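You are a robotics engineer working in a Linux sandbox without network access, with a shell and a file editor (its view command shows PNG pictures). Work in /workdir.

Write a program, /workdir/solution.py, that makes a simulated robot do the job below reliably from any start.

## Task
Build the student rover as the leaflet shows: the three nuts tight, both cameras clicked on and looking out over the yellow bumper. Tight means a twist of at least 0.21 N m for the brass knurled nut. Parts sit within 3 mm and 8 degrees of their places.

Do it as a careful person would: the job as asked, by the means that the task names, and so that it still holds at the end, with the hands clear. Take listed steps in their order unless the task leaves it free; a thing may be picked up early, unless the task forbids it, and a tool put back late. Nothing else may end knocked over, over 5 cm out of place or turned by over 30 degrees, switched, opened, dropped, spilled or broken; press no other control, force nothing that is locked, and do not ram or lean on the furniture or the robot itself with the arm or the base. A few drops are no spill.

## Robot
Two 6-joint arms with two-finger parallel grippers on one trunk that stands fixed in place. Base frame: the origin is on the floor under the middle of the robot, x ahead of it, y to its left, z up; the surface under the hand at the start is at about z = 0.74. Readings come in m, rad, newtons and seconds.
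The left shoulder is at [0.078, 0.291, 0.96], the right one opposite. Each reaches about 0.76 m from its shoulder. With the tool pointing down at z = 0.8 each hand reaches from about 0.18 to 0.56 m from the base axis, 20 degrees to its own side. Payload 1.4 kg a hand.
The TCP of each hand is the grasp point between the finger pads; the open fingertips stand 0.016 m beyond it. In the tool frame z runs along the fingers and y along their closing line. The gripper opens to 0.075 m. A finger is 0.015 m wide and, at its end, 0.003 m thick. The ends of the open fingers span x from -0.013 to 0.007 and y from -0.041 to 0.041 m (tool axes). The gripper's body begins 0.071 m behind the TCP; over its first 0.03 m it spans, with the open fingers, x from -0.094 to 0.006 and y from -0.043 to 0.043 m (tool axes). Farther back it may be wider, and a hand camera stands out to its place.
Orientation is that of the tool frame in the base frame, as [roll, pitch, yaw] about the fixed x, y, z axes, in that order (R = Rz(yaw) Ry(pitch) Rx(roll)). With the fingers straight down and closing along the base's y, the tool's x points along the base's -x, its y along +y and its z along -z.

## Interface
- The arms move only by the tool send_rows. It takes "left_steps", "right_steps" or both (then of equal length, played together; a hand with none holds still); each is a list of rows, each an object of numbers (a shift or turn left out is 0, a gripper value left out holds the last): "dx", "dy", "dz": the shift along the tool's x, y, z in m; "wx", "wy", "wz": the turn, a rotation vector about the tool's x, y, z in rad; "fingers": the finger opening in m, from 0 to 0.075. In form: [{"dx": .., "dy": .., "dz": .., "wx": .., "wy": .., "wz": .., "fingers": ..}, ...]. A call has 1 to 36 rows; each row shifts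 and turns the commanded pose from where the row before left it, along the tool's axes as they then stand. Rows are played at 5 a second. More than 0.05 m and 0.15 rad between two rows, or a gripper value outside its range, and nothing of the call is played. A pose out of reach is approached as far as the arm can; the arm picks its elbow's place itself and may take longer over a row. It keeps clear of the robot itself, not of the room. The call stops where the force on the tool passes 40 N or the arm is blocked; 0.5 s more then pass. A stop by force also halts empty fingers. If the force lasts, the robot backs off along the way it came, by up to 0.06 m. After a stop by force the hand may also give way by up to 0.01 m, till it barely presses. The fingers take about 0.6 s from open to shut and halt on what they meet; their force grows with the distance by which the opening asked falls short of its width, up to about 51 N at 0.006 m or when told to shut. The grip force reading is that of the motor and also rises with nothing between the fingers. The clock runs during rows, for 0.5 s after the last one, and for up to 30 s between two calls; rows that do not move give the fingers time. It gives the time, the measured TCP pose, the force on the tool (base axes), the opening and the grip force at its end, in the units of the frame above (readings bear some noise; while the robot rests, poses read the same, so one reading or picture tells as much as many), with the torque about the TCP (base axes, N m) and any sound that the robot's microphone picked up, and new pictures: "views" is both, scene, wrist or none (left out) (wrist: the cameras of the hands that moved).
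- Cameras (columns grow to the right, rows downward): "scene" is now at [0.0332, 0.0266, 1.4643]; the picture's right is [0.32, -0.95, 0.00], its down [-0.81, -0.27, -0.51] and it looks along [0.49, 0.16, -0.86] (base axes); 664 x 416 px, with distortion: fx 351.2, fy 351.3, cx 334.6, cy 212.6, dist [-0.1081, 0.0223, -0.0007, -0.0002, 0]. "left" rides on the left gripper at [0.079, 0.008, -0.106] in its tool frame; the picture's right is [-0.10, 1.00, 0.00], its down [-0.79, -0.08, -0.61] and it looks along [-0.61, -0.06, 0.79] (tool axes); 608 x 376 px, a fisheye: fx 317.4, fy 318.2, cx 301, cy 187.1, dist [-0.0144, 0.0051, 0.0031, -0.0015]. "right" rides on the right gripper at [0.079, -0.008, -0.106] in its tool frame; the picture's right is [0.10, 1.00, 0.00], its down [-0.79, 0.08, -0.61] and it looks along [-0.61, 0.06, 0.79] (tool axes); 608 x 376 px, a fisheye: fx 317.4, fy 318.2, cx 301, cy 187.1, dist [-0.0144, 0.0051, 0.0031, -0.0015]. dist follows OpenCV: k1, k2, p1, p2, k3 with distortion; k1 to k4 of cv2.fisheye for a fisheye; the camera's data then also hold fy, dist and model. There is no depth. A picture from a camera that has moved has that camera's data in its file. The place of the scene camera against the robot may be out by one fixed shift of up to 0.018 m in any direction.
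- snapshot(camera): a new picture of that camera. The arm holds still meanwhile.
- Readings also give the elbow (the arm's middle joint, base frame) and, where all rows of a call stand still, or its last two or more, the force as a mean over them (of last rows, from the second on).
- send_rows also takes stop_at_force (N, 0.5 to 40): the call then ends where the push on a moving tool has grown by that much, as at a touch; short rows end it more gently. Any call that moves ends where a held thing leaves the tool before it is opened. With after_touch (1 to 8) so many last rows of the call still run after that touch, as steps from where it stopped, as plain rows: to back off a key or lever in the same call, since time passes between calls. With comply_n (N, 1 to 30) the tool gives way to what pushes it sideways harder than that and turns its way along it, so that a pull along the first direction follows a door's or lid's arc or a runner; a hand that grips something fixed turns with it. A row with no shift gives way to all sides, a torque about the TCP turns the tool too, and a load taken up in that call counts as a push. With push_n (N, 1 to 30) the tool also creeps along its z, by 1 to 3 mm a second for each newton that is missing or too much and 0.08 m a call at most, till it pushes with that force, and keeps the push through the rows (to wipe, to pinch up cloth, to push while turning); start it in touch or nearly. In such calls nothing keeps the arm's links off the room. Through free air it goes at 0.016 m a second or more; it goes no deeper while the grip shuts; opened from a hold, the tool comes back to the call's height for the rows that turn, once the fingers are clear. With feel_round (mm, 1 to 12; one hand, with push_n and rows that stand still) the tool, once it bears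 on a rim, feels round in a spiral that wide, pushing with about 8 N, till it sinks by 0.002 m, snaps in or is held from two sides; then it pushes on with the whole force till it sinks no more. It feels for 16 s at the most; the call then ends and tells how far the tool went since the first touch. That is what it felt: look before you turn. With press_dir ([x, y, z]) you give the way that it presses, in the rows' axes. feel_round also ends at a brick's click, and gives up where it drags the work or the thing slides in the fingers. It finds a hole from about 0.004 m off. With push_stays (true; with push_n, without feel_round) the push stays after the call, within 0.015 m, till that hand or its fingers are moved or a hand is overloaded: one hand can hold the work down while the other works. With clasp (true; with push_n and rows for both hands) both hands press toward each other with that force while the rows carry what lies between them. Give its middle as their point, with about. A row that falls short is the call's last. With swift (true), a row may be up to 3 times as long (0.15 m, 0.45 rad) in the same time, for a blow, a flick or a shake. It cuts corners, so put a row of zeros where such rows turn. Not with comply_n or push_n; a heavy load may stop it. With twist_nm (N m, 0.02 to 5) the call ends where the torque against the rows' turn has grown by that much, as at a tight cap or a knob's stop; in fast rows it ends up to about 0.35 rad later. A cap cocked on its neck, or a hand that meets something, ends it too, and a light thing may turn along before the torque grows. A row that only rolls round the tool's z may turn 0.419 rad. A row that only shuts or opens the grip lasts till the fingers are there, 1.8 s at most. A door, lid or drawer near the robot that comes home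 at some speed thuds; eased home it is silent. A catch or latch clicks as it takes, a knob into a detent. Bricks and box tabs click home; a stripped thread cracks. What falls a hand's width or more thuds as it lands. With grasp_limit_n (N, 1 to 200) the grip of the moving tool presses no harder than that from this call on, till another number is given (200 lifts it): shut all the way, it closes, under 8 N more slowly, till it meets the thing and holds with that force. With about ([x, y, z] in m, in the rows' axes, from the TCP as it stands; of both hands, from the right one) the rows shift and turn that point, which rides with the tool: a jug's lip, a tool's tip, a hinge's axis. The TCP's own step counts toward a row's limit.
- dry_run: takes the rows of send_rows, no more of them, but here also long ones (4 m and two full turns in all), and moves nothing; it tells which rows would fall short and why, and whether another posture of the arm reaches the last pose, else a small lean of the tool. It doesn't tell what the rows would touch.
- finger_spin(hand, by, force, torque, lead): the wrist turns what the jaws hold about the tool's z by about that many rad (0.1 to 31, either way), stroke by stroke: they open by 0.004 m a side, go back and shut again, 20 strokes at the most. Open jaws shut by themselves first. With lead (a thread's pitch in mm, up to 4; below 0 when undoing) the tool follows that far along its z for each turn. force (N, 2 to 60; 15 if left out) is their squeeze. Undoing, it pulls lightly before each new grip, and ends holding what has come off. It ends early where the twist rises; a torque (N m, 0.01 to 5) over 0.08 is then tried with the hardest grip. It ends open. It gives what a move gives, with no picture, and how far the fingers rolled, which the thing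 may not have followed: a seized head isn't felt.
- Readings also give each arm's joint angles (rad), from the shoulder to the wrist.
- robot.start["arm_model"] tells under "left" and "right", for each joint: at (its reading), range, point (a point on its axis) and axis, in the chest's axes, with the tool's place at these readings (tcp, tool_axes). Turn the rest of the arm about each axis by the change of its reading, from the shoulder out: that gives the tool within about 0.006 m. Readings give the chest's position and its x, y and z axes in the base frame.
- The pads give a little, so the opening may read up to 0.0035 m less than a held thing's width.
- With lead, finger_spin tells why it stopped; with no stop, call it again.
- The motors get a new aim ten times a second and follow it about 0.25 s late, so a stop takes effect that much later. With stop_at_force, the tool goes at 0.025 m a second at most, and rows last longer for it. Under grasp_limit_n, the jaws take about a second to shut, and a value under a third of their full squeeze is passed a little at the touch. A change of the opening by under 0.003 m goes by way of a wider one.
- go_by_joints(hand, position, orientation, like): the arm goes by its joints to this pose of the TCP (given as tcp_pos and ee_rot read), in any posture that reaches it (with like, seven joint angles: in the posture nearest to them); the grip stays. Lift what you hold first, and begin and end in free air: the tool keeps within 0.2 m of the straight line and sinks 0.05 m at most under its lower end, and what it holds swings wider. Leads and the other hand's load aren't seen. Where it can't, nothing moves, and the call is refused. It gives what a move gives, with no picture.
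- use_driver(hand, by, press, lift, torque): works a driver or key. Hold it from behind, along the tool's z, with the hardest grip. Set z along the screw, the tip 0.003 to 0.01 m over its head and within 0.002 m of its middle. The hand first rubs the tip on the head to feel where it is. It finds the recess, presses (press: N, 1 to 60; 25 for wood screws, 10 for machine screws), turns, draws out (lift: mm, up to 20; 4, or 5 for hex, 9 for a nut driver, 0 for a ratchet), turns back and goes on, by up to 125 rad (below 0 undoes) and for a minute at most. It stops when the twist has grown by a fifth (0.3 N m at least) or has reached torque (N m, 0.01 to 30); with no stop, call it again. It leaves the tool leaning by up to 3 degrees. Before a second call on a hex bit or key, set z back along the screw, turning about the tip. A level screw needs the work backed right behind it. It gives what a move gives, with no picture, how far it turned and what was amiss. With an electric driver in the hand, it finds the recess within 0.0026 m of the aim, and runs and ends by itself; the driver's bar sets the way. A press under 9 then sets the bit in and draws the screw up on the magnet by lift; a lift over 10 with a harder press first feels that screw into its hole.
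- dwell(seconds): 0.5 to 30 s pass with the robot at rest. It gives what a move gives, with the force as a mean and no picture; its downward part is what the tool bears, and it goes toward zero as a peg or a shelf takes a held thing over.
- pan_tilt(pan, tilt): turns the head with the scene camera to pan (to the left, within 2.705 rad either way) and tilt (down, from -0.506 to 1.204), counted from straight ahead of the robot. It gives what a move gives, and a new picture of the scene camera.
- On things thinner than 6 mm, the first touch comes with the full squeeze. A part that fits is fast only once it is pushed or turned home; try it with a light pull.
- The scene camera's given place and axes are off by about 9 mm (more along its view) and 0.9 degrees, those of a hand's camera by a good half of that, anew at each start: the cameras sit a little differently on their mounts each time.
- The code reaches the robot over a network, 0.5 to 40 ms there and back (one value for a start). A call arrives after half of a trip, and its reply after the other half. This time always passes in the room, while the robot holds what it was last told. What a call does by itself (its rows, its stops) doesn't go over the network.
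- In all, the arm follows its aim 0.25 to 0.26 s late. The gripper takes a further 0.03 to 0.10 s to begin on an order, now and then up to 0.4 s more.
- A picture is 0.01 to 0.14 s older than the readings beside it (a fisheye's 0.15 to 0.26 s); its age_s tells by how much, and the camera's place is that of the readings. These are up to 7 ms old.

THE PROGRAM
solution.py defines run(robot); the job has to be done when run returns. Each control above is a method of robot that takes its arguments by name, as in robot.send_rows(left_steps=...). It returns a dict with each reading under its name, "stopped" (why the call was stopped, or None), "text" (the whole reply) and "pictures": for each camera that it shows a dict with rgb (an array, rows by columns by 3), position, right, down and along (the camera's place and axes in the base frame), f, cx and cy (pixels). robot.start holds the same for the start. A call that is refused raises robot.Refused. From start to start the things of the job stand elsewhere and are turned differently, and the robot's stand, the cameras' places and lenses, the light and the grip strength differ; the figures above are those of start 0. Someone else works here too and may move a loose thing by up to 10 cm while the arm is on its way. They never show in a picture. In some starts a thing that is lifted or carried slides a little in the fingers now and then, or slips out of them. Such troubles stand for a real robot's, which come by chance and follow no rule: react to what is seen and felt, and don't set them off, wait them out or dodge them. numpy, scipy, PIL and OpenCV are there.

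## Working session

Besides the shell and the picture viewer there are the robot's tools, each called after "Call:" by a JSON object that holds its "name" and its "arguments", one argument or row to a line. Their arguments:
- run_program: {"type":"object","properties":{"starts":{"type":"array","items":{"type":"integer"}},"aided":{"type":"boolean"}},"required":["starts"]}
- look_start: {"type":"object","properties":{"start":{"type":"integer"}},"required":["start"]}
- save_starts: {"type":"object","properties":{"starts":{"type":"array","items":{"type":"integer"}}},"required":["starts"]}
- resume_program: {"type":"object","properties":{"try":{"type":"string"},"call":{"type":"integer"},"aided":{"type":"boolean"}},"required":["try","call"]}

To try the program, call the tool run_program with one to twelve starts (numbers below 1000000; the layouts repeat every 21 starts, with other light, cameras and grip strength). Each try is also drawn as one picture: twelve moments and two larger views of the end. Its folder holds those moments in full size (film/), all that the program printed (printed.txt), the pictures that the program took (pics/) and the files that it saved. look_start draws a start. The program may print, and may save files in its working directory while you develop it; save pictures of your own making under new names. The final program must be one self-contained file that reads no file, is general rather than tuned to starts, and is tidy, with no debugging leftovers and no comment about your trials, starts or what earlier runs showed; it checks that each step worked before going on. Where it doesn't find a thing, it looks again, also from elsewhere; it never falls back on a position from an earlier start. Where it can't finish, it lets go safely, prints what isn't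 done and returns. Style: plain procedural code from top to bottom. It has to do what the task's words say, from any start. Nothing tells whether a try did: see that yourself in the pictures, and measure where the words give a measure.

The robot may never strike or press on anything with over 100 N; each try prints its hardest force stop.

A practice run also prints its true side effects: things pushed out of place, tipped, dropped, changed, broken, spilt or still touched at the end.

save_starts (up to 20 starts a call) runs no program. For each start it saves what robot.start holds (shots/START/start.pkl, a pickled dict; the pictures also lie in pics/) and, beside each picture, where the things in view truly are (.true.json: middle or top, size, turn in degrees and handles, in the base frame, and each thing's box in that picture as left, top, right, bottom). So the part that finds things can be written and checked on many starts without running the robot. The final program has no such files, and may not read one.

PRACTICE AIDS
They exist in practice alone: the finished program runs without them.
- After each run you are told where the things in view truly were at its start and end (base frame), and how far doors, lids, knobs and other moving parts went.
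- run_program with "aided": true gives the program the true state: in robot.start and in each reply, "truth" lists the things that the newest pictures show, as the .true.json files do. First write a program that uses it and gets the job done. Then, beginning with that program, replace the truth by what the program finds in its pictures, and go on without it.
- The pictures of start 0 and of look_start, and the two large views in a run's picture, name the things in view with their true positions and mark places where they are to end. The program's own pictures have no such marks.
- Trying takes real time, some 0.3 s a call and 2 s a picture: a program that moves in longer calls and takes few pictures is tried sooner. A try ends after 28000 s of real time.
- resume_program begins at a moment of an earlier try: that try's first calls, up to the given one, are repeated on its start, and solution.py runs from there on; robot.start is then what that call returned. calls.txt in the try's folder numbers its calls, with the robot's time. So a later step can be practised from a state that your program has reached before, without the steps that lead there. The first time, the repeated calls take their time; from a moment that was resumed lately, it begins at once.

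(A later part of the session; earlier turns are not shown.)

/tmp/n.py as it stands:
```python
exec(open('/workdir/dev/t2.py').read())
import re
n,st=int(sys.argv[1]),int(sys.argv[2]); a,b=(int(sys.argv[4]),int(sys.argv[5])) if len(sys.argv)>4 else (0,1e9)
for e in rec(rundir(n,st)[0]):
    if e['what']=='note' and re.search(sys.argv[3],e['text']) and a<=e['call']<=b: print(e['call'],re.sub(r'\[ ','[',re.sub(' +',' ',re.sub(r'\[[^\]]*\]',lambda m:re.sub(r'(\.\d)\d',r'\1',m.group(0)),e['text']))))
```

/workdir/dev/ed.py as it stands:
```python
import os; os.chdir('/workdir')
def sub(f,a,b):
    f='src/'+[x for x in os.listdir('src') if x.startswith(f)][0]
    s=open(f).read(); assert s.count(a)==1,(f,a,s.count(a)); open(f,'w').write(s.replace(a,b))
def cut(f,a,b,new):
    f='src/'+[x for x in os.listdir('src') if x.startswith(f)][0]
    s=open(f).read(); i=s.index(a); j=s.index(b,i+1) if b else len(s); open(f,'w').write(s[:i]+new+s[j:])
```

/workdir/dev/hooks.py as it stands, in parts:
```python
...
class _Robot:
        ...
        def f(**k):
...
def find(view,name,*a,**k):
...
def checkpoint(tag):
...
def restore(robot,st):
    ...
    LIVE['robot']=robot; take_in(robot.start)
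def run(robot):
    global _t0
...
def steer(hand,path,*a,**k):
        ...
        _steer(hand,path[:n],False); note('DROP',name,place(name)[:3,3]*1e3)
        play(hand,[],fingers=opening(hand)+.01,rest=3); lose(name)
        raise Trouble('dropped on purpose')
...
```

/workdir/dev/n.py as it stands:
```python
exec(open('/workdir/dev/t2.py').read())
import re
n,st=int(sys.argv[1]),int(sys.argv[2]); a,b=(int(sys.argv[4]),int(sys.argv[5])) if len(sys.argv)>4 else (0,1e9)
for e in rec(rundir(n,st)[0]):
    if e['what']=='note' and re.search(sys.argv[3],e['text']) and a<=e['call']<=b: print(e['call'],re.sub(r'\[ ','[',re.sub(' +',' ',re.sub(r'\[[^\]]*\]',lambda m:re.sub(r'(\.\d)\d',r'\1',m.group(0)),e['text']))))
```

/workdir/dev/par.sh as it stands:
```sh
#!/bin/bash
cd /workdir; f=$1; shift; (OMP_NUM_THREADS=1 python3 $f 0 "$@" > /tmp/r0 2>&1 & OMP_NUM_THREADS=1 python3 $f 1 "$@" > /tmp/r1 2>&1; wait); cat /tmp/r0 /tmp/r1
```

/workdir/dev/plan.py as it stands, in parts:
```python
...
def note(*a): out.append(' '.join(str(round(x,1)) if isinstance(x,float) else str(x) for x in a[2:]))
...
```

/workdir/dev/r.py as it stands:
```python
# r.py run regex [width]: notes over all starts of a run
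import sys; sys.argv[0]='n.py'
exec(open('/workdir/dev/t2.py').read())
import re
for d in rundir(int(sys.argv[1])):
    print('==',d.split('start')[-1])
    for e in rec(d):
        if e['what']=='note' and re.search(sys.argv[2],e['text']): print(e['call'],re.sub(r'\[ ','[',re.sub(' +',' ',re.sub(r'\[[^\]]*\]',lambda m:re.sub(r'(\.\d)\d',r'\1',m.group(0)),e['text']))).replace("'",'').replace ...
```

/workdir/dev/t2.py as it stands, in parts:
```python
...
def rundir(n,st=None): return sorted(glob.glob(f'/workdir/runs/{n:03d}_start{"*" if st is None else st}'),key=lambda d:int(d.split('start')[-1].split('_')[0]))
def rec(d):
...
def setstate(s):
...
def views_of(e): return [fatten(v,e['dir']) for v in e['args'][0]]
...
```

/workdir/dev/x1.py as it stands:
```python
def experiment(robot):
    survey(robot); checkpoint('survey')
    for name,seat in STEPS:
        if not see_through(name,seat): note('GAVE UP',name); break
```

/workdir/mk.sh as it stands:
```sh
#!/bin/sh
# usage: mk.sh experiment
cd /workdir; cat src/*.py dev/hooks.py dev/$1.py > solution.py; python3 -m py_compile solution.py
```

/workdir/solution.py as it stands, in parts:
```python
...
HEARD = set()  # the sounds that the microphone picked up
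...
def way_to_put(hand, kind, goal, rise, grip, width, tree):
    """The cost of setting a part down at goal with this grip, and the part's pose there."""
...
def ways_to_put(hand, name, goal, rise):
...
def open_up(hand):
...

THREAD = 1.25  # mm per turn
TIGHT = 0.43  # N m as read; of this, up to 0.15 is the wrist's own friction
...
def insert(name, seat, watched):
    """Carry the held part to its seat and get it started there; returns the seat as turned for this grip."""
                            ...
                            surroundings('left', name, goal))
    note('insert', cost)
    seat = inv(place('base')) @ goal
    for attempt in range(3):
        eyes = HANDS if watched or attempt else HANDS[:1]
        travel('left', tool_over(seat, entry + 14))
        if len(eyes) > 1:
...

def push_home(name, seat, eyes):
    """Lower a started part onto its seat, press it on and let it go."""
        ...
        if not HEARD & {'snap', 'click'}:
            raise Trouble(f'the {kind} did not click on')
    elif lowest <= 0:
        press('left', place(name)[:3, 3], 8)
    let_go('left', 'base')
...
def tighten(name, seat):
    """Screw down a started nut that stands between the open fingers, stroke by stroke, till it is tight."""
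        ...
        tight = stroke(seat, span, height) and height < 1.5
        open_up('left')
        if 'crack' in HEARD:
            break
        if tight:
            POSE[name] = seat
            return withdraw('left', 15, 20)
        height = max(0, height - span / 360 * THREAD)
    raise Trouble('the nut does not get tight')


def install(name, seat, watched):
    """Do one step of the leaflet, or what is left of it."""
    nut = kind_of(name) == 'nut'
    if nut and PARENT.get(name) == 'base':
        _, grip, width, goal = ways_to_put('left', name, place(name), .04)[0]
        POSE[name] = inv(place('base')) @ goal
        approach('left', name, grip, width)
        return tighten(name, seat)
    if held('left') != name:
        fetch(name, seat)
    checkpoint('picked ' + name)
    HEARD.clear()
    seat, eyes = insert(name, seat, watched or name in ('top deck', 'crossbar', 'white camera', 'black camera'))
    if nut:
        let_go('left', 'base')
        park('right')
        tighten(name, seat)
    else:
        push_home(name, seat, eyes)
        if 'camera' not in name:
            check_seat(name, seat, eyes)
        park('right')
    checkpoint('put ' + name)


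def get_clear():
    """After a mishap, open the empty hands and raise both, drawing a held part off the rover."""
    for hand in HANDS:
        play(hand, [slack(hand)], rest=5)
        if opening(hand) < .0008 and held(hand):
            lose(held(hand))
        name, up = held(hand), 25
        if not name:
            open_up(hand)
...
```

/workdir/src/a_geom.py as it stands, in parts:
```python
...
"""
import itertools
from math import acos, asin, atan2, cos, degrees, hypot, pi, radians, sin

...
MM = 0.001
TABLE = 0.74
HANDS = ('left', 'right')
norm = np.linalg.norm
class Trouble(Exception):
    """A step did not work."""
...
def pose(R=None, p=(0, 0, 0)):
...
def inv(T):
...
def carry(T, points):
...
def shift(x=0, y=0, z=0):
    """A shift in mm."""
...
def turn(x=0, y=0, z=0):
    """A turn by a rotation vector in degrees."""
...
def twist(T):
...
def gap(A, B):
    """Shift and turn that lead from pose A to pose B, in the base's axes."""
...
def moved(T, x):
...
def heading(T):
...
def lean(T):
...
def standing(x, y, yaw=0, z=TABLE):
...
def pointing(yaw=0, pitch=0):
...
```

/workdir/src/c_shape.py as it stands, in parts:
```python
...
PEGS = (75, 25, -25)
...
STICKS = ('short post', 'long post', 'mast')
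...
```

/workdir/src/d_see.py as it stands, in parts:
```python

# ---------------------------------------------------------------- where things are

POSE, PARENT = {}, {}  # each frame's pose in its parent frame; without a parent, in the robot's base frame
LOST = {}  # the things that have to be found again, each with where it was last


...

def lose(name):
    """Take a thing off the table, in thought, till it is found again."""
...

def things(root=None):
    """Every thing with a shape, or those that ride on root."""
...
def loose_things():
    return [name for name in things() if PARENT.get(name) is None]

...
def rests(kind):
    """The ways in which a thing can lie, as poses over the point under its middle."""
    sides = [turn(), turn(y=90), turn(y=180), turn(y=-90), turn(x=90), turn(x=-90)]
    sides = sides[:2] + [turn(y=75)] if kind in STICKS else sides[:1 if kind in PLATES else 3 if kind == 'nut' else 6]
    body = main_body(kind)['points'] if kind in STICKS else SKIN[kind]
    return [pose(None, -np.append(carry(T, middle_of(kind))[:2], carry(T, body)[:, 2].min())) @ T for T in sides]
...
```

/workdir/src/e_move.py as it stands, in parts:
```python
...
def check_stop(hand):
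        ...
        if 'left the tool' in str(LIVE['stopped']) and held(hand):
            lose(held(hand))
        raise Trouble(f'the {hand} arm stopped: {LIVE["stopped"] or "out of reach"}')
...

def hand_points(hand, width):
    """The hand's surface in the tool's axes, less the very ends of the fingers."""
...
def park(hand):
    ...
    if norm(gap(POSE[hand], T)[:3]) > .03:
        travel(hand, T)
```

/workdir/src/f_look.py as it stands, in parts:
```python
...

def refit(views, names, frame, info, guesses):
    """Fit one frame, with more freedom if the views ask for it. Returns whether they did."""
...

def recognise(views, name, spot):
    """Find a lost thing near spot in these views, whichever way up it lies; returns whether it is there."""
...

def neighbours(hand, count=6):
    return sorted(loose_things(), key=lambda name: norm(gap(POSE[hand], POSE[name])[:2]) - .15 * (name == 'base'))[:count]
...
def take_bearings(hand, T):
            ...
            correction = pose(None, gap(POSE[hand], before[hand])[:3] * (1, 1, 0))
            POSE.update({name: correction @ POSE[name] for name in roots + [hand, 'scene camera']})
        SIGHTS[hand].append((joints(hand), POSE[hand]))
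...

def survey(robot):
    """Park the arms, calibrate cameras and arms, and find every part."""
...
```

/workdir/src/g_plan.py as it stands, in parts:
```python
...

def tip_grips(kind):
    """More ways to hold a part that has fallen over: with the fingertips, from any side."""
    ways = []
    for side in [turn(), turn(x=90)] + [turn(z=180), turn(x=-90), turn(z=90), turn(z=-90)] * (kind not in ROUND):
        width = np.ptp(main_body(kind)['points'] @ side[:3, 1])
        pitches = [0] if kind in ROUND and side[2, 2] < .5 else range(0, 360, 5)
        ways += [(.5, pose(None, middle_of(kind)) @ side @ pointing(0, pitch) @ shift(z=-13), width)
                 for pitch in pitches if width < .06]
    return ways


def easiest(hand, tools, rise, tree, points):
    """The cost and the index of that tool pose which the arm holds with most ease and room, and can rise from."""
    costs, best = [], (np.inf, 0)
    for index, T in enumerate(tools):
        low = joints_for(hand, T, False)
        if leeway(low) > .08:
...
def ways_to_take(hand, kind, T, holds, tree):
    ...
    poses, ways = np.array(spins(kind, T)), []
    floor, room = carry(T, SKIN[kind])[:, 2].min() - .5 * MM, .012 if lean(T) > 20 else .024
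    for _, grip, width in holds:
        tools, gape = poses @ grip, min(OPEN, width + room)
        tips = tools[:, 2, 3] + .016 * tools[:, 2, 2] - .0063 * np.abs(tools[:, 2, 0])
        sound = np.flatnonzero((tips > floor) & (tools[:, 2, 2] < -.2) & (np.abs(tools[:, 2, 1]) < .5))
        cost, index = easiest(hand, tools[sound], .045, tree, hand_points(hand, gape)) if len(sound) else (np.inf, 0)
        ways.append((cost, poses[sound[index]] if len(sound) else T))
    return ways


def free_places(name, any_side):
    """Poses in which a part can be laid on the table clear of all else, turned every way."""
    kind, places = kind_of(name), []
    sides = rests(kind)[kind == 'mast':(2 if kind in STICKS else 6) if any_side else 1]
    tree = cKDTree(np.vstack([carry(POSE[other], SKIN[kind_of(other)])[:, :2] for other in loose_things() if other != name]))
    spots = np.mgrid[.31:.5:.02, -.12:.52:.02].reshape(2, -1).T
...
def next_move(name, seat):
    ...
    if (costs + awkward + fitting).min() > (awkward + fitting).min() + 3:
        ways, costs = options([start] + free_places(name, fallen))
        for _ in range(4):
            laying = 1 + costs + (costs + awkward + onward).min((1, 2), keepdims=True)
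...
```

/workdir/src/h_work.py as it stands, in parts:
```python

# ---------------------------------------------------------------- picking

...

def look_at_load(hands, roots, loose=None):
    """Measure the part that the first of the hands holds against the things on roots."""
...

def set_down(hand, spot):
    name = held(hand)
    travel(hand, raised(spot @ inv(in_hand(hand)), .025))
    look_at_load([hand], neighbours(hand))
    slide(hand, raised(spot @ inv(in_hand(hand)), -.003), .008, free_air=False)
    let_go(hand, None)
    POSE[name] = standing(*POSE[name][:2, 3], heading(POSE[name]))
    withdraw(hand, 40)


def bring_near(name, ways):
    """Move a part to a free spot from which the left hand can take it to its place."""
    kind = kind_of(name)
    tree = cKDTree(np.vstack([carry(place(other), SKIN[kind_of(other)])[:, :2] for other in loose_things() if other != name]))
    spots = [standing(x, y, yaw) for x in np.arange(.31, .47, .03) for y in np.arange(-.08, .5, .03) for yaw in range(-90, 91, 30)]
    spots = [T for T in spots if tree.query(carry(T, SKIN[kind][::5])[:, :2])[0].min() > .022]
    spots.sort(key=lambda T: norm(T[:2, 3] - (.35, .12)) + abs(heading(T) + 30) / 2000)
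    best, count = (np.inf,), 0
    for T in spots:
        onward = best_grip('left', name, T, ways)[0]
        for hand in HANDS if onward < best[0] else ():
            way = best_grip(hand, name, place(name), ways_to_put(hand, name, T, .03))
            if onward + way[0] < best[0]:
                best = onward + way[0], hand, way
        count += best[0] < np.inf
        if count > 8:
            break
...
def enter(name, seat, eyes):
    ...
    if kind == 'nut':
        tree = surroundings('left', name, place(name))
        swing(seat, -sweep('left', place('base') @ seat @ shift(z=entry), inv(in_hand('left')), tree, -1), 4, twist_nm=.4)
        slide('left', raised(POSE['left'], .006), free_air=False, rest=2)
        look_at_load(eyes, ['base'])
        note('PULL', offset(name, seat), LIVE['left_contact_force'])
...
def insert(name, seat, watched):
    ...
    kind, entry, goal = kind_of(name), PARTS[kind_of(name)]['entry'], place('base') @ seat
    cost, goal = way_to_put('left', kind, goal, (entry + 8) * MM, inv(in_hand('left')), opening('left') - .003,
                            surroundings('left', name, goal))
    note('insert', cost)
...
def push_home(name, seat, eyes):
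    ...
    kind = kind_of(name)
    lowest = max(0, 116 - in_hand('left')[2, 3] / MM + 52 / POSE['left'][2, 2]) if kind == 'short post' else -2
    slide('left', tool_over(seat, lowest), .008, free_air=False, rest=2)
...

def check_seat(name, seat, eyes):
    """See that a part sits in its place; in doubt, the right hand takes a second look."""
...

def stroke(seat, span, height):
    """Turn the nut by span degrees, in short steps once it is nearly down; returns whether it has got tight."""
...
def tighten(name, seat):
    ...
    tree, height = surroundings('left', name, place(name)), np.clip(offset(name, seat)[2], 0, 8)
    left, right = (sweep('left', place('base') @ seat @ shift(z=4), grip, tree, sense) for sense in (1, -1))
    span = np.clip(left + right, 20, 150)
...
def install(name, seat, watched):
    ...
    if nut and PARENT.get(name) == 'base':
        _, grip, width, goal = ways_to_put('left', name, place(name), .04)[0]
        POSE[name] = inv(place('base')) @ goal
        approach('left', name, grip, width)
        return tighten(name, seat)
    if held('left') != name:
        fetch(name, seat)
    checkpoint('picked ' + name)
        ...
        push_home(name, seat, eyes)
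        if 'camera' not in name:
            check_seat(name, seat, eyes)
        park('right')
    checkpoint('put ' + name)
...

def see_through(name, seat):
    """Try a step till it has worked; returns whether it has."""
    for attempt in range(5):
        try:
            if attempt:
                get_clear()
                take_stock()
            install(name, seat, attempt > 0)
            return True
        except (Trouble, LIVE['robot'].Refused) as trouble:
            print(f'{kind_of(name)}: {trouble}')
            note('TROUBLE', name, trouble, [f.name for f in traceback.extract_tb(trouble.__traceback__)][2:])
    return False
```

View /tmp/m.png

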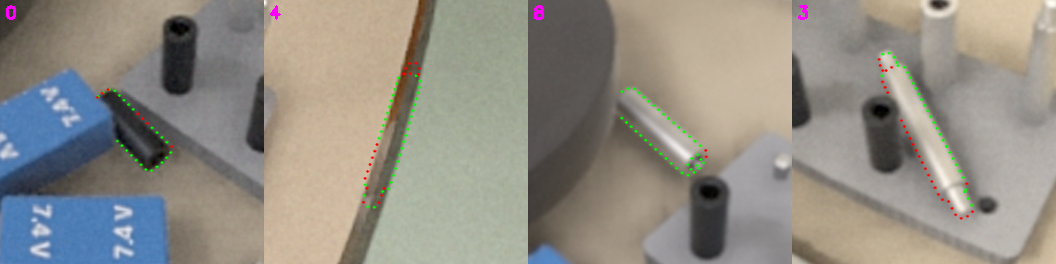

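```bash
cd /workdir; cat > /tmp/e1.py <<'E'
exec(open('/workdir/dev/ed.py').read())
cut('g','def tip_grips(','def easiest','''def tip_grips(kind):
    """More ways to hold a part that has fallen over: with the fingertips, from any side."""
    sides = [turn(), turn(z=180), turn(z=90), turn(z=-90), turn(x=90), turn(x=-90)]
    if kind in ROUND:
        sides = [turn()] + [pose(None, .55 * middle_of(kind))] * (kind in STICKS)
    tools = [side @ pointing(0, pitch) for side in sides for pitch in np.arange(2.5, 360, 5)] + [turn(x=90)]
    ways = [(.5, pose(None, middle_of(kind)) @ T @ shift(z=-13), np.ptp(main_body(kind)['points'] @ T[:3, 1])) for T in tools]
    return [way for way in ways if way[2] < .06]


def gape(T, width):
    """How far the fingers are open as they go round a part that lies at T."""
    return min(OPEN, width + (.011 if lean(T) > 20 else .024))


''')
sub('g',"floor, room = carry(T, SKIN[kind])[:, 2].min() - .5 * MM, .012 if lean(T) > 20 else .024","floor = carry(T, SKIN[kind])[:, 2].min() - .7 * MM")
sub('g',"tools, gape = poses @ grip, min(OPEN, width + room)","tools = poses @ grip")
sub('g',"""        cost, index = easiest(hand, tools[sound], .045, tree, hand_points(hand, gape)) if len(sound) else (np.inf, 0)
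        ways.append((cost, poses[sound[index]] if len(sound) else T))
""","""        cost, index = easiest(hand, tools[sound], .045, tree, hand_points(hand, gape(T, width)))
        ways.append((cost, poses[sound[index]] if len(sound) else T))
""")
sub('e',"def hand_points(hand, width):","@functools.lru_cache\ndef hand_points(hand, width):")
sub('a',"import itertools\n","import functools\nimport itertools\n")
cut('f','def recognise(','def neighbours','''def recognise(views, name, spot, guesses):
    """Find a lost thing near spot in these views, whichever way up it lies; returns whether it is there."""
    kind = kind_of(name)
    if likeliest(views, name, guesses + [T for view in views for T in rummage(view, name, spot)]) < 0:
        return False
    middle = pose(None, middle_of(kind))
    twins = [POSE[name] @ middle @ pose(R) @ inv(middle) for R in Rotation.create_group('O').as_matrix()]
    score = likeliest(views, name, [T for T in twins if lean(T) < 120 or kind not in STICKS + PLATES])
    return score > 10 and agreement(views, [name]) > .46 and np.median([off_colour(view, name) for view in views]) < .25


''')
cut('f','def survey(',None,'''def find_on_table(scene, name):
    """Find a thing in the head camera's view, standing as it should; returns whether it is there."""
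    return find(scene, name, [LOST[name]], .13) or find(scene, name, TABLE_SPOTS, .115)


def survey(robot):
    """Park the arms, find the parts, and calibrate cameras and arms."""
    LIVE['robot'] = robot
    views = take_in(robot.start)
    for hand in HANDS:
        AIM[hand] = joints(hand)
        attach('palm#' + hand, hand, np.eye(4))
        attach(hand + ' stalk', hand, np.eye(4))
        view = next(view for view in views if view['frame'] == hand + ' camera')
        attach(view['frame'], hand, inv(read_tool(hand)) @ stated_pose(view))
    for hand in HANDS:
        park(hand)
        play(hand, [], fingers=OPEN, rest=1)
        view = snap(hand)
        fit([view], ['finger+#' + hand, 'finger-#' + hand], {view['frame']: within(5, 5, 8, .5, .5, .5)}, 100)
    for name in ('base', 'top deck', 'plywood deck', 'battery#0', 'battery#1', 'rack', 'crossbar', 'computer',
                 'black camera', 'nut#0', 'nut#1', 'nut#2', 'white camera'):
        POSE[name], LOST[name] = standing(0, 0), TABLE_SPOTS.mean(0)
    for i, y in enumerate(PEGS):
        attach(f'short post#{i}', 'rack', shift(-26, y, 14))
        attach(f'long post#{i}', 'rack', shift(26, y, 14))
    for i, x in enumerate((-26, 26)):
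        attach(f'mast#{i}', 'rack', shift(x, -75, 2))
    for aside in (0, -.3, .3):
        if LOST:
            scene = turn_head(aside)
            for name in list(LOST):
                if find(scene, name, TABLE_SPOTS, .115):
                    del LOST[name]
    if 'base' in LOST or 'rack' in LOST:
        raise Trouble('the base or the rack of posts was not found')
    for hand, root, outlooks in (
            ('left', 'base', ((-40, 0, 1.0, -5, 15), (-60, 170, .98, 10, 15), (-30, -120, .98, -30, 30), (-90, -220, .9, -20, 20))),
            ('right', 'rack', ((-130, 0, .96, 40, 20), (-130, 110, 1.0, 70, 35), (-170, -40, .88, 10, 10)))):
        for x, y, z, yaw, pitch in outlooks:
            take_bearings(hand, standing(*POSE[root][:2, 3], 0, z) @ shift(x, y) @ pointing(yaw, pitch))
        park(hand)
    fit([turn_head(0)], [name for root in loose_things() for name in things(root)], {'scene camera': within(12, .8)}, 100)
''')
sub('f','def refit(','''def turn_head(aside):
    """Look at the table, or so many radians to the left of its middle."""
    scene = take_in(LIVE['robot'].pan_tilt(pan=.35 + aside, tilt=1.0))[0]
    POSE['scene camera'] = stated_pose(scene)
    return scene


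def refit(''')
sub('f',"roots + [hand, 'scene camera']})","roots + [hand]})")
sub('d','''LOST = {}  # the things that have to be found again, each with where it was last
''','''LOST = {}  # the things that have to be found, each with where it was last
UPSET = set()  # those of them that may have fallen over
''')
cut('d','def lose(','def things','''def lose(name, upset):
    """Take a thing off the table, in thought, till it is found again."""
    LOST.setdefault(name, place(name)[:2, 3])
    UPSET.update([name] * upset)
    attach(name, None, standing(0, 0))


''')
sub('d',"if PARENT.get(name) is None]","if PARENT.get(name) is None and name not in LOST]")
sub('e',"lose(held(hand))","lose(held(hand), True)")
cut('h','# ---------------------------------------------------------------- picking','def look_at_load','''# ---------------------------------------------------------------- finding things again

def look_at(point, yaw, distance):
    """Show a point to a hand's camera, from about this heading and so many mm off; returns the view, or None."""
    tools = [pose(None, point) @ pointing(yaw + aside, pitch) @ shift(z=-distance - more)
             for aside in (0, 18, -18, 36, -36) for pitch in (20, 32, 45, 5) for more in (0, 40) if pitch > 5 or distance > 100]
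    (cost, index), hand = min((easiest(hand, tools, .01, cKDTree(obstacles(hand)), hand_points(hand, OPEN)), hand)
                              for hand in HANDS if not held(hand))
    if cost == np.inf:
        return None
    park(HANDS[hand == 'left'])
    travel(hand, tools[index], fingers=OPEN)
    view = snap(hand)
    measure([view], [name for name in neighbours(hand, 9) if norm(POSE[name][:2, 3] - point[:2]) > .005])
    return view


def seek(name, hints):
    """Search the table with the hands' cameras, first at the poses hinted at and where the thing was last."""
    spots = [T[:2, 3] for T in hints] + [LOST[name]] + list(np.mgrid[.36:.55:.18, -.12:.5:.2].reshape(2, -1).T)
    spots[len(hints):] = sorted(spots[len(hints):], key=lambda spot: norm(spot - LOST[name]))
    for spot in spots:
        views = []
        for yaw in (-60, 60, 0):
            view = look_at(on_surface([spot], name)[0], yaw, 170)
            views += [keep_for_search(view, f'look {yaw}')] if view else []
        park_both()
        found = recognise(views, name, spot, hints + [place('base') @ seat for part, seat in STEPS if part == name])
        note('SEEK', name, spot, len(views), found, evidence(views, [name]), agreement(views, [name]), POSE[name][:3, 3] * 1e3, lean(POSE[name]))
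        if found:
            attach(name, 'base' if name != 'base' and norm(gap(POSE['base'], POSE[name])[:2]) < .095 else None)
            return
        lose(name, True)
    raise Trouble(f'the {kind_of(name)} was not found')


def take_stock(needed):
    """Look at the table with the arms out of the way, and find again what is no longer in its place."""
    park_both()
    scene = snap('scene')
    for name in loose_things():
        before = POSE[name]
        fit([scene], things(name), flat(name, 1.5, 1), 12)
        gone = evidence([scene], things(name)) < -1
        POSE[name] = before
        if gone:
            lose(name, lean(before) > 20)
    for name in sorted(LOST, key=lambda name: name in UPSET):
        found = find_on_table(scene, name)
        note('REFIND', name, found, name in UPSET, (POSE[name][:2, 3] - LOST[name]) * 1e3)
        if name in UPSET or not found and name in (needed, 'base', 'rack'):
            hints = [POSE[name]] * found
            lose(name, True)
            seek(name, hints)
        elif not found:
            POSE[name] = standing(*LOST[name])
        UPSET.discard(name)
        del LOST[name]


def inspect(name):
    """Look at a part from one side after another, till its lenses or ports tell which way it faces."""
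    facing = (heading(POSE[name]) + 90) % 180 - 90
    for side in (0, 70, -70):
        view = look_at(carry(POSE[name], middle_of(kind_of(name))), facing + side, 70)
        if view:
            start = POSE[name]
            score = likeliest([view], name, [start @ shift(x) @ turn(z=z) for x in (0, 8, -8) for z in (0, 180)])
            other, score = sorted((likeliest([view], name, [POSE[name] @ turn(z=180)]), count, POSE[name]) for count in range(2))
            POSE[name] = moved(start, gap(start, score[2]) * (1, 1, 0, 0, 0, 1))
            fit([view], [name], flat(name, 2, 2))
            note('inspect', name, view['frame'], score[0], other[0], agreement([view], [name]), heading(POSE[name]))
            if agreement([view], [name]) < .42:
                POSE[name] = start
                break
            if score[0] > other[0] + 4:
                return
    raise Trouble(f'the {kind_of(name)} is not where it was')


# ---------------------------------------------------------------- picking

def in_hand(hand):
    return inv(POSE[hand]) @ place(held(hand))


def approach(hand, name, grip, width):
    """Put the open fingers round a part."""
    root, T, narrow = chain(name)[-1], place(name) @ grip, gape(place(name), width)
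    cramped = clearance(cKDTree(obstacles(hand, [name])), raised(T, .022), hand_points(hand, OPEN)) < .004
    travel(hand, raised(T, .04), fingers=narrow if cramped else OPEN)
    for height in (.022, 0):
        view = snap(hand)
        measure([view], neighbours(hand) + [root])
        fit([view], things(root), flat(root, 9, 4), 150)
        measure([view], neighbours(hand) + [root], guesses=0)
        note('pick look', name, agreement([view], [name]), DRIFT[hand] * 1e3)
        if agreement([view], [name]) < .4:
            raise Trouble(f'the {kind_of(name)} is not where it was')
        T = raised(place(name) @ grip, height)
        slide(hand, T, .012, fingers=None if height else narrow, rest=1)
        trim(hand, reach_for(hand, T), T[:3, 3], (1.5, 1.5, 4, 3, 3, 4) if height else (.8, .8, 1.2, 1.2, 1.2, 3))
    note('at grip', gap(T, POSE[hand]) * 1e3)


def pick(hand, name, grip, width, start):
    """Grip a part and lift it; start is its pose, as turned for this grip."""
    attach(name, PARENT.get(name), inv(place(PARENT.get(name))) @ start)
    approach(hand, name, grip, width)
    lift = max(40, PARTS[kind_of(name)]['entry'] + 12) if PARENT[name] == 'base' else 40
    play(hand, [slack(hand)], fingers=width + .003, rest=1)
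    play(hand, [], fingers=0, rest=4, grasp_limit_n=200)
    view = snap(hand)
    attach(name, None)
    measure([view], neighbours(hand, 7) + [name], {name: upright(name, within(1.5, 1.5, .1, .7, .7, 3))})
    note('gripped', opening(hand) * 1e3, LIVE[hand + '_gripper_force'], agreement([view], [name]), twist(inv(grip) @ inv(place(name)) @ POSE[hand]) * 1e3)
    if not -.0035 < opening(hand) - width < .002 or opening(hand) < .0008:
        raise Trouble(f'the fingers missed the {kind_of(name)}')
    attach('grip#' + hand, hand, shift(z=8))
    attach(name, 'grip#' + hand)
    withdraw(hand, lift)


''')
cut('h','def set_down(','# ------','''def set_down(hand, spot):
    name = held(hand)
    travel(hand, raised(spot @ inv(in_hand(hand)), .025))
    look_at_load([hand], neighbours(hand))
    slide(hand, raised(spot @ inv(in_hand(hand)), -.003), .008, free_air=False)
    let_go(hand, None)
    POSE[name] = moved(spot, gap(spot, POSE[name]) * (1, 1, 0, 0, 0, 1))
    withdraw(hand, 40)


def fetch(name, seat):
    """Take a part into the left hand, so that it can go to its seat."""
    if kind_of(name) in ('computer', 'black camera', 'white camera') and name in loose_things() and lean(POSE[name]) < 3:
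        inspect(name)
    for _ in range(6):
        hand, grip, width, start, spot = next_move(name, seat)
        park(HANDS[hand == 'left'])
        pick(hand, name, grip, width, start)
        if spot is None:
            return
        set_down(hand, spot)
        park('right')
    raise Trouble(f'no grip takes the {kind_of(name)} to its place')


''')
sub('e',"""        travel(hand, T)
""","""        travel(hand, T)


def park_both():
    for hand in HANDS[::-1]:
        park(hand)
""")
sub('h',"sweep('left', place('base') @ seat @ shift(z=entry)","sweep(place('base') @ seat @ shift(z=entry)")
sub('h',"sweep('left', place('base') @ seat @ shift(z=4)","sweep(place('base') @ seat @ shift(z=4)")
sub('h',"""    cost, goal = way_to_put('left', kind, goal, (entry + 8) * MM, inv(in_hand('left')), opening('left') - .003,
                            surroundings('left', name, goal))""","""    cost, goal = way_to_fit(kind, goal, 8, inv(in_hand('left')), opening('left') - .003, surroundings('left', name, goal))""")
sub('h',"""max(0, 116 - in_hand('left')[2, 3] / MM + 52 / POSE['left'][2, 2]) if kind""","""SLIDE if kind""")
sub('h',"""        _, grip, width, goal = ways_to_put('left', name, place(name), .04)[0]
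""","""        tree = surroundings('left', name, place(name))
        (_, goal), grip, width = min(((way_to_fit('nut', place(name), 32, grip, width, tree), grip, width)
                                      for _, grip, width in grips('nut')), key=lambda way: way[0][0])
""")
sub('h',"            lose(held(hand))","            lose(held(hand), True)")
cut('h','def check_seat(','def stroke(','''def seated(name, seat, eyes):
    """Whether a part is seen to sit in its place; in doubt, the right hand takes a second look."""
    for second in (False, True):
        if second:
            watch(seat, 0)
        POSE[name] = seat
        views = [snap(hand) for hand in (HANDS if second else eyes)]
        measure(views, ['base'], {name: within(1, 1, 2, 1, 1, 1)})
        miss = twist(inv(seat) @ POSE[name])
        note('SEATED', name, agreement(views, [name]), offset(name, seat), miss[3:] * 57.3)
        if agreement(views, [name]) > .33 and norm(miss[:3]) < 3 * MM and norm(miss[3:]) < radians(5):
            POSE[name] = seat
            return True
    return False


''')
sub('h',"""        if 'camera' not in name:
            check_seat(name, seat, eyes)
""","""        if 'camera' not in name and not seated(name, seat, eyes):
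            raise Trouble(f'the {kind_of(name)} does not sit in its place')
""")
sub('h',"""    if held('left') != name:
""","""    if kind_of(name) in STICKS and PARENT.get(name) == 'base' and FOUND_SEATED:
        return
    if held('left') != name:
""")
sub('h',"""    if kind_of(name) in STICKS and PARENT.get(name) == 'base' and FOUND_SEATED:
        return
""","")
cut('h','def see_through(',None,'''def see_through(name, seat):
    """Try a step till it has worked, taking stock after each mishap; returns whether it has."""
    for attempt in range(6):
        try:
            if attempt:
                get_clear()
                if attempt > 1 and name in things() and not set(chain(name)) & {'base', *HANDS}:
                    lose(name, True)
            if attempt or LOST:
                take_stock(name)
            if held('right') or held('left') and attempt > 2:
                put_aside()
            install(name, seat, attempt > 0)
            return True
        except (Trouble, LIVE['robot'].Refused) as trouble:
            print(f'{kind_of(name)}: {trouble}')
            note('TROUBLE', name, trouble, [f.name for f in traceback.extract_tb(trouble.__traceback__)][2:])
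    return False
''')
sub('h','def see_through(','''def put_aside():
    """Lay what a hand holds on a free part of the table, upright if the grip allows."""
    for hand in filter(held, HANDS):
        name = held(hand)
        spots = [T for spot in free_places(name, True) for T in spins(kind_of(name), spot)]
        tree, points = cKDTree(obstacles(hand)), hand_points(hand, opening(hand) + .013)
        for choice in ([T for T in spots if lean(T) < 20], spots):
            cost, index = easiest(hand, [T @ inv(in_hand(hand)) for T in choice], .04, tree, points)
            if cost < np.inf and held(hand):
                set_down(hand, choice[index])
        park(hand)


def see_through(''')
E
python3 /tmp/e1.py; sed -i 's/lose(name)$/lose(name,True)/' dev/hooks.py; ./mk.sh x1; timeout 570 dev/par.sh dev/plan.py nut,long,mast | grep -v ' l[0-9] '
```

```text
0 mast#0 0.49 -0.07 -1 5.3 R 13 l82 p-1 y84 p8 y60 to l90 0.37 0.10 | 2.9 L 13 l90 p-18 y-120 rel72 30s
2 mast#0 0.51 -0.10 20 3.2 L 13 l90 p42 y-60 rel48 1s
4 nut#0 0.51 0.08 5 NONE l178 21s
4 long pos 0.49 -0.01 22 3.0 L 16 l91 p47 y20 rel42 2s
4 mast#0 0.67 -0.22 -4 7.8 R 13 l85 p18 y-2 p22 y60 to l90 0.37 0.06 | 2.8 L 13 l90 p-17 y-120 rel72 29s
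6 long pos 0.53 0.01 22 2.7 L 16 l92 p48 y-26 rel40 2s
8 nut#0 0.34 -0.06 6 NONE l179 21s
1 long pos 0.66 0.07 7 3.4 L 16 l88 p40 y-4 rel48 36s
3 mast#0 0.58 -0.05 19 6.0 R 13 l89 p22 y51 p22 y60 to l90 0.37 0.10 | 2.9 L 13 l90 p-17 y-120 rel72 28s
5 nut#1 0.32 0.02 6 NONE l180 22s
7 mast#0 0.59 -0.08 22 3.8 L 13 l90 p32 y-49 rel57 30s
9 long pos 0.57 -0.07 21 3.8 L 16 l89 p41 y-18 rel48 42s
```

```bash
cd /workdir; cat > /tmp/e1.py <<'E'
exec(open('/workdir/dev/ed.py').read())
sub('d',"""    sides = sides[:2] + [turn(y=75)] if kind in STICKS else sides[:1 if kind in PLATES else 3 if kind == 'nut' else 6]
""","""    if kind in ROUND:
        sides = sides[:3] + [turn(y=102)] if kind == 'nut' else sides[:2] + [turn(y=75)]
    elif kind in PLATES:
        sides = sides[:1]
""")
sub('d','"""The ways in which a thing can lie, as','"""The ways in which a thing can lie or lean, as')
sub('g',"np.arange(2.5, 360, 5)","range(0, 360, 5)")
sub('h',"""    POSE[name] = moved(spot, gap(spot, POSE[name]) * (1, 1, 0, 0, 0, 1))
    withdraw""","""    tipping = radians((lean(spot) + 45) % 90 - 45) * np.cross(spot[:3, 2], (0, 0, 1))
    T = moved(spot, gap(spot, POSE[name]) * (1, 1, 0, 0, 0, 1) + np.append(np.zeros(3), tipping))
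    POSE[name] = raised(T, TABLE - carry(T, SKIN[kind_of(name)])[:, 2].min())
    withdraw""")
cut('h','def inspect(','# ------','''def face(view, name):
    """Fit a part to the view both ways round and keep the better; returns by how much evidence it is better."""
    best = {}
    for start in [POSE[name] @ shift(x) for x in (0, 9, -9)]:
        for way in (0, 1, 0):
            POSE[name] = start
            fit([view], [name], flat(name, 5, 4), 60)
            best[way] = max(best.get(way, (-np.inf,)), (evidence([view], [name]), POSE[name]), key=lambda one: one[0])
            start = POSE[name] @ turn(z=180)
    POSE[name] = best[int(best[1][0] > best[0][0])][1]
    return abs(best[1][0] - best[0][0])


def inspect(name):
    """Look at a part from one side after another, till its lenses or ports tell which way it faces."""
    start = POSE[name]
    for side in (0, 70, -70):
        view = look_at(carry(start, middle_of(kind_of(name))), (heading(start) + 90) % 180 - 90 + side, 70)
        lead = face(view, name) if view else 0
        note('inspect', name, view and view['frame'], lead, view and agreement([view], [name]), heading(POSE[name]))
        if lead > 4 and agreement([view], [name]) > .45:
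            return
        POSE[name] = start
    raise Trouble(f'the {kind_of(name)} is not where it was')


''')
E
python3 /tmp/e1.py; cat > /tmp/ins.py <<'E'
import sys; sys.argv[0]='n.py'
exec(open('/workdir/dev/t2.py').read())
rng=np.random.default_rng(0)
for d in rundir(20)[int(sys.argv[1])::2]:
    R=rec(d)
    for i,e in enumerate(R):
        if e['what']=='note' and e['text'].startswith('inspect'):
            m=[x for x in R[:i] if x['what']=='measure'][-1]; name=e['text'][8:].split(' left')[0].split(' right')[0]
            setstate(m['after']); V=views_of(m); h=PARENT[V[0]['frame']]; o=''; S=POSE[name]
            for k in range(4):
                POSE[name]=S if k==0 else S@shift(*rng.normal(size=2)*5)@turn(z=rng.normal()*5+180*(k%2))
                l=face(V[0],name); o+=' | %.0f %.2f %.0f'%(l,agreement(V,[name]),heading(POSE[name]))
                if k==0: S=POSE[name]
            print(d[-1],name[:5],'p%.0f'%(180-lean(POSE[h])),o)
E
dev/par.sh /tmp/ins.py
```

```text
0 compu p31  | 21 0.83 -2 | 21 0.83 -2 | 21 0.83 -2 | 21 0.83 -2
0 white p15  | 7 0.82 16 | 7 0.82 16 | 7 0.82 16 | 7 0.82 16
2 white p15  | 9 0.87 2 | 8 0.86 2 | 9 0.87 3 | 8 0.86 2
4 white p14  | 9 0.90 -32 | 9 0.90 -32 | 9 0.90 -32 | 9 0.90 -32
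6 compu p15  | 23 0.84 10 | 23 0.84 10 | 23 0.84 10 | 23 0.84 10
6 white p30  | 8 0.80 16 | 8 0.79 16 | 8 0.79 16 | 7 0.79 16
8 black p14  | 23 0.85 -2 | 23 0.85 -2 | 23 0.85 -2 | 23 0.85 -2
8 compu p15  | 22 0.82 -1 | 22 0.82 -1 | 22 0.82 -1 | 22 0.82 -1
1 black p14  | 38 0.85 -16 | 39 0.85 -16 | 39 0.85 -16 | 39 0.85 -16
3 compu p15  | 19 0.84 6 | 19 0.84 6 | 19 0.84 6 | 19 0.84 6
5 white p30  | 8 0.79 15 | 8 0.79 15 | 8 0.79 15 | 8 0.79 15
7 black p15  | 42 0.79 18 | 42 0.79 18 | 42 0.79 18 | 42 0.79 18
7 white p14  | 8 0.79 28 | 8 0.79 28 | 8 0.79 28 | 8 0.79 28
9 white p15  | 9 0.87 -20 | 9 0.87 -20 | 9 0.87 -20 | 9 0.87 -20
9 black p15  | 16 0.39 -165 | 16 0.39 -165 | 16 0.39 -165 | 16 0.39 -165
9 black p15  | 3 0.34 -166 | 26 0.40 -165 | 26 0.40 -165 | 21 0.36 -165
9 black p14  | 18 0.42 -165 | 25 0.41 -165 | 26 0.42 -165 | 6 0.50 -165
9 compu p45  | 17 0.64 -10 | 17 0.64 -10 | 17 0.64 -10 | 18 0.64 -10
```

```bash
cd /workdir; python3 dev/r.py 18 '^insert (inf|[4-9]\.|[0-9][0-9])' | tr '\n' ';'; cat > /tmp/e1.py <<'E'
exec(open('/workdir/dev/ed.py').read())
sub('h',"agreement([view], [name]) > .45:","agreement([view], [name]) > .52:")
sub('g','''def free_places(name, any_side):
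    """Poses in which a part can be laid on the table clear of all else, turned every way."""
    kind, places = kind_of(name), []
    sides = rests(kind)[kind == 'mast':(2 if kind in STICKS else 6) if any_side else 1]
''','''def free_places(name, sides):
    """Poses in which a part can be laid on the table clear of all else: on each of these sides, turned every way."""
    kind, places = kind_of(name), []
''')
sub('g',"""        ways, costs = options([start] + free_places(name, fallen))
""","""        steady = rests(kind)[kind == 'mast':1 if not fallen else 2 if kind in STICKS else None]
        ways, costs = options([start] + free_places(name, steady))
""")
cut('h','def put_aside(','def see_through','')
sub('h','def fetch(','''def put_aside(hand):
    """Lay what the hand holds on a free part of the table."""
    kind = kind_of(held(hand))
    spots = [T for spot in free_places(held(hand), [np.eye(4)] + rests(kind)[1:]) for T in spins(kind, spot)]
    cost, index = easiest(hand, [T @ inv(in_hand(hand)) for T in spots], .04, cKDTree(obstacles(hand)),
                          hand_points(hand, opening(hand) + .013))
    if cost == np.inf:
        raise Trouble(f'there is no room to put the {kind} aside')
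    set_down(hand, spots[index])


def fetch(''')
sub('h',"""    note('insert', cost)
""","""    note('insert', cost)
    if cost == np.inf:
        put_aside('left')
        raise Trouble(f'the {kind} sat badly in the fingers')
""")
sub('h',"THREAD = 1.25","FITTED = set()  # the parts that are known to be in their places\nTHREAD = 1.25")
sub('h',"""            raise Trouble(f'the {kind} did not click on')
""","""            raise Trouble(f'the {kind} did not click on')
        FITTED.add(name)
""")
sub('h',"""        open_up('left')
        if 'crack' in HEARD:
            break
        if tight:
            POSE[name] = seat
""","""        if 'crack' in HEARD:
            break
        FITTED.update([name] * bool(tight))
        open_up('left')
        if tight:
            POSE[name] = seat
""")
cut('h','def seated(','def stroke(','''def at_seat(name, seat):
    misses = [twist(inv(T) @ POSE[name]) for T in spins(kind_of(name), seat)]
    return PARENT.get(name) == 'base' and any(norm(x[:3]) < 3 * MM and norm(x[3:]) < radians(6.5) for x in misses)


def check_seat(name, seat, eyes):
    """See that a part sits in its place; in doubt, the right hand takes a second look."""
    for second in (False, True):
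        if second:
            watch(seat, 0)
        POSE[name] = seat
        views = [snap(hand) for hand in (HANDS if second else eyes)]
        measure(views, ['base'], {name: within(1, 1, 2, 1, 1, 1)})
        note('SEATED', name, agreement(views, [name]), offset(name, seat), twist(inv(seat) @ POSE[name])[3:] * 57.3)
        if agreement(views, [name]) > .33 and at_seat(name, seat):
            POSE[name] = seat
            return FITTED.add(name)
    lose(name, True)
    raise Trouble(f'the {kind_of(name)} does not sit in its place')


''')
cut('h','def install(','def get_clear','''def install(name, seat, watched):
    """Do one step of the leaflet, or what is left of it."""
    kind = kind_of(name)
    if kind == 'nut' and PARENT.get(name) == 'base' and norm(offset(name, seat)[:2]) < 4:
        tree = surroundings('left', name, place(name))
        (_, goal), grip, width = min(((way_to_fit(kind, place(name), 32, grip, width, tree), grip, width)
                                      for _, grip, width in grips(kind)), key=lambda way: way[0][0])
        POSE[name] = inv(place('base')) @ goal
        approach('left', name, grip, width)
        return tighten(name, seat)
    if at_seat(name, seat) and 'camera' not in kind:
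        POSE[name] = seat
        return FITTED.add(name)
    if held('left') != name:
        fetch(name, seat)
    checkpoint('picked ' + name)
    HEARD.clear()
    seat, eyes = insert(name, seat, watched or kind in ('top deck', 'crossbar', 'white camera', 'black camera'))
    if kind == 'nut':
        let_go('left', 'base')
        park('right')
        tighten(name, seat)
    else:
        push_home(name, seat)
        if name not in FITTED:
            check_seat(name, seat, eyes)
        park('right')
    checkpoint('put ' + name)


# ---------------------------------------------------------------- the job

''')
sub('h',"def push_home(name, seat, eyes):","def push_home(name, seat):")
cut('h','def see_through(',None,'''def see_through(name, seat):
    """Try a step till it has worked, taking stock after each mishap."""
    for attempt in range(6):
        try:
            if attempt:
                get_clear()
            if attempt > 1 and name not in FITTED and name not in map(held, HANDS):
                lose(name, True)
            if attempt or LOST:
                take_stock(name)
            for hand in filter(held, HANDS if attempt > 2 else ['right']):
                put_aside(hand)
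            if name not in FITTED:
                install(name, seat, attempt > 0)
            return
        except (Trouble, LIVE['robot'].Refused) as trouble:
            print(f'{kind_of(name)}: {trouble}')
            note('TROUBLE', name, trouble, [f.name for f in traceback.extract_tb(trouble.__traceback__)][2:])
    raise Trouble(f'the {kind_of(name)} could not be fitted')


def run(robot):
    try:
        survey(robot)
        checkpoint('survey')
        for name, seat in STEPS:
            see_through(name, seat)
    except (Trouble, robot.Refused) as trouble:
        print(f'Stopping: {trouble}')
    try:
        for hand in filter(held, HANDS):
            put_aside(hand)
        park_both()
    except (Trouble, robot.Refused) as trouble:
        print(f'The hands are not clear: {trouble}')
    missing = [kind_of(name) for name, _ in STEPS if name not in FITTED]
    print(f'Not done: {", ".join(missing)}' if missing else 'The rover is built.')
''')
E
python3 /tmp/e1.py; sed -i 's/^def run(robot):/final_run=run\ndef run(robot):/; s/"SIGHTS")/"SIGHTS","FITTED")/; s/,.SIGHTS.)/,"SIGHTS","FITTED","LOST","UPSET")/' dev/hooks.py; grep -n "_SAVE=" dev/hooks.py; echo "experiment=final_run" > dev/x1.py; cat > dev/x2.py <<'E'
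def experiment(robot):
    restore(robot,STATE)
    names=[n for n,_ in STEPS]
    for name,seat in STEPS[names.index(FROM):names.index(TO)+1]:
        if name not in SKIP: see_through(name,seat)
E
./mk.sh x1; python3 -m pyflakes solution.py 2>&1 | head; timeout 570 dev/par.sh dev/plan.py nut | grep -v ' l[0-9] '
```

```text
== 18;== 23;249 insert 5.68;== 24;== 25;== 26;246 insert 5.19;== 28;== 30;== 31;37:_SAVE=('POSE','PARENT','BIAS','DRIFT','AIM','LEAD','KICK',"SIGHTS","FITTED","LOST","UPSET")
python3.13: No module named pyflakes
4 nut#0 0.51 0.08 5 10.5 R 27 l178 p47 y29 p-33 y-60 to l102 0.37 -0.03 | 6.0 L 27 l102 p12 y-60 p-0 y-90 to l90 0.37 0.35 | 3.6 L 27 l90 p-35 y90 rel55 66s
8 nut#0 0.34 -0.06 6 10.4 R 27 l179 p-29 y-30 p48 y30 to l102 0.34 0.04 | 6.1 L 27 l102 p3 y30 p15 y90 to l90 0.39 0.33 | 3.6 L 27 l90 p-35 y90 rel55 60s
5 nut#1 0.32 0.02 6 10.0 R 27 l180 p45 y61 p-33 y-240 to l102 0.39 -0.03 | 5.5 L 27 l102 p3 y-60 p15 y60 to l90 0.34 0.33 | 3.3 L 27 l90 p-35 y60 rel55 65s
```

```bash
cd /workdir; cat > /tmp/e1.py <<'E'
exec(open('/workdir/dev/ed.py').read())
sub('h',"""            lose(held(hand), True)
        name, up""","""            lose(held(hand), True)
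        if held(hand) in FITTED:
            attach(held(hand), 'base')
        name, up""")
E
python3 /tmp/e1.py; ./mk.sh x1; cat > dev/lint.py <<'E'
# undefined / unused global names
import ast,builtins,symtable,sys
s=open(sys.argv[1]).read(); top=symtable.symtable(s,'x','exec'); defined={x.get_name() for x in top.get_symbols() if x.is_assigned() or x.is_imported() or x.is_namespace()}
used=set()
def walk(t):
    for x in t.get_symbols():
        if x.is_global() and x.is_referenced(): used.add(x.get_name())
        if t.get_type()=='function' and x.is_local() and not x.is_referenced() and x.get_name() not in('_','.0') and not any(x.get_name() in [y.get_name() for y in c.get_symbols()] for c in t.get_children()): print('unused local',t.get_name(),x.get_name())
    for c in t.get_children(): walk(c)
walk(top); print('undefined',used-defined-set(dir(builtins))); print('unused',defined-used)
E
python3 dev/lint.py solution.py
```

```text
unused local oblong a
unused local oblong b
unused local oblong x
unused local oblong y
unused local oblong r
unused local turned x
unused local turned y
unused local turned n
unused local rounded_box a
unused local rounded_box b
unused local rounded_box z0
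unused local rounded_box z1
unused local rounded_box r
unused local tray a
unused local tray b
unused local tray x
unused local tray y
unused local things root
unused local sightings soft
unused local sightings rate
unused local rests body
unused local obstacles hand
unused local obstacles but
unused local travel run
unused local measure guesses
unused local measure steady
unused local recognise spot
unused local recognise middle
unused local misses offsets
unused local take_bearings correction
unused local options T
unused local look_at point
unused local look_at yaw
unused local look_at distance
unused local watch y
unused local swing sink
unused local swing axis
unused local swing start
undefined {'_t0'}
unused {'random', 'skin', 'restore'}
```

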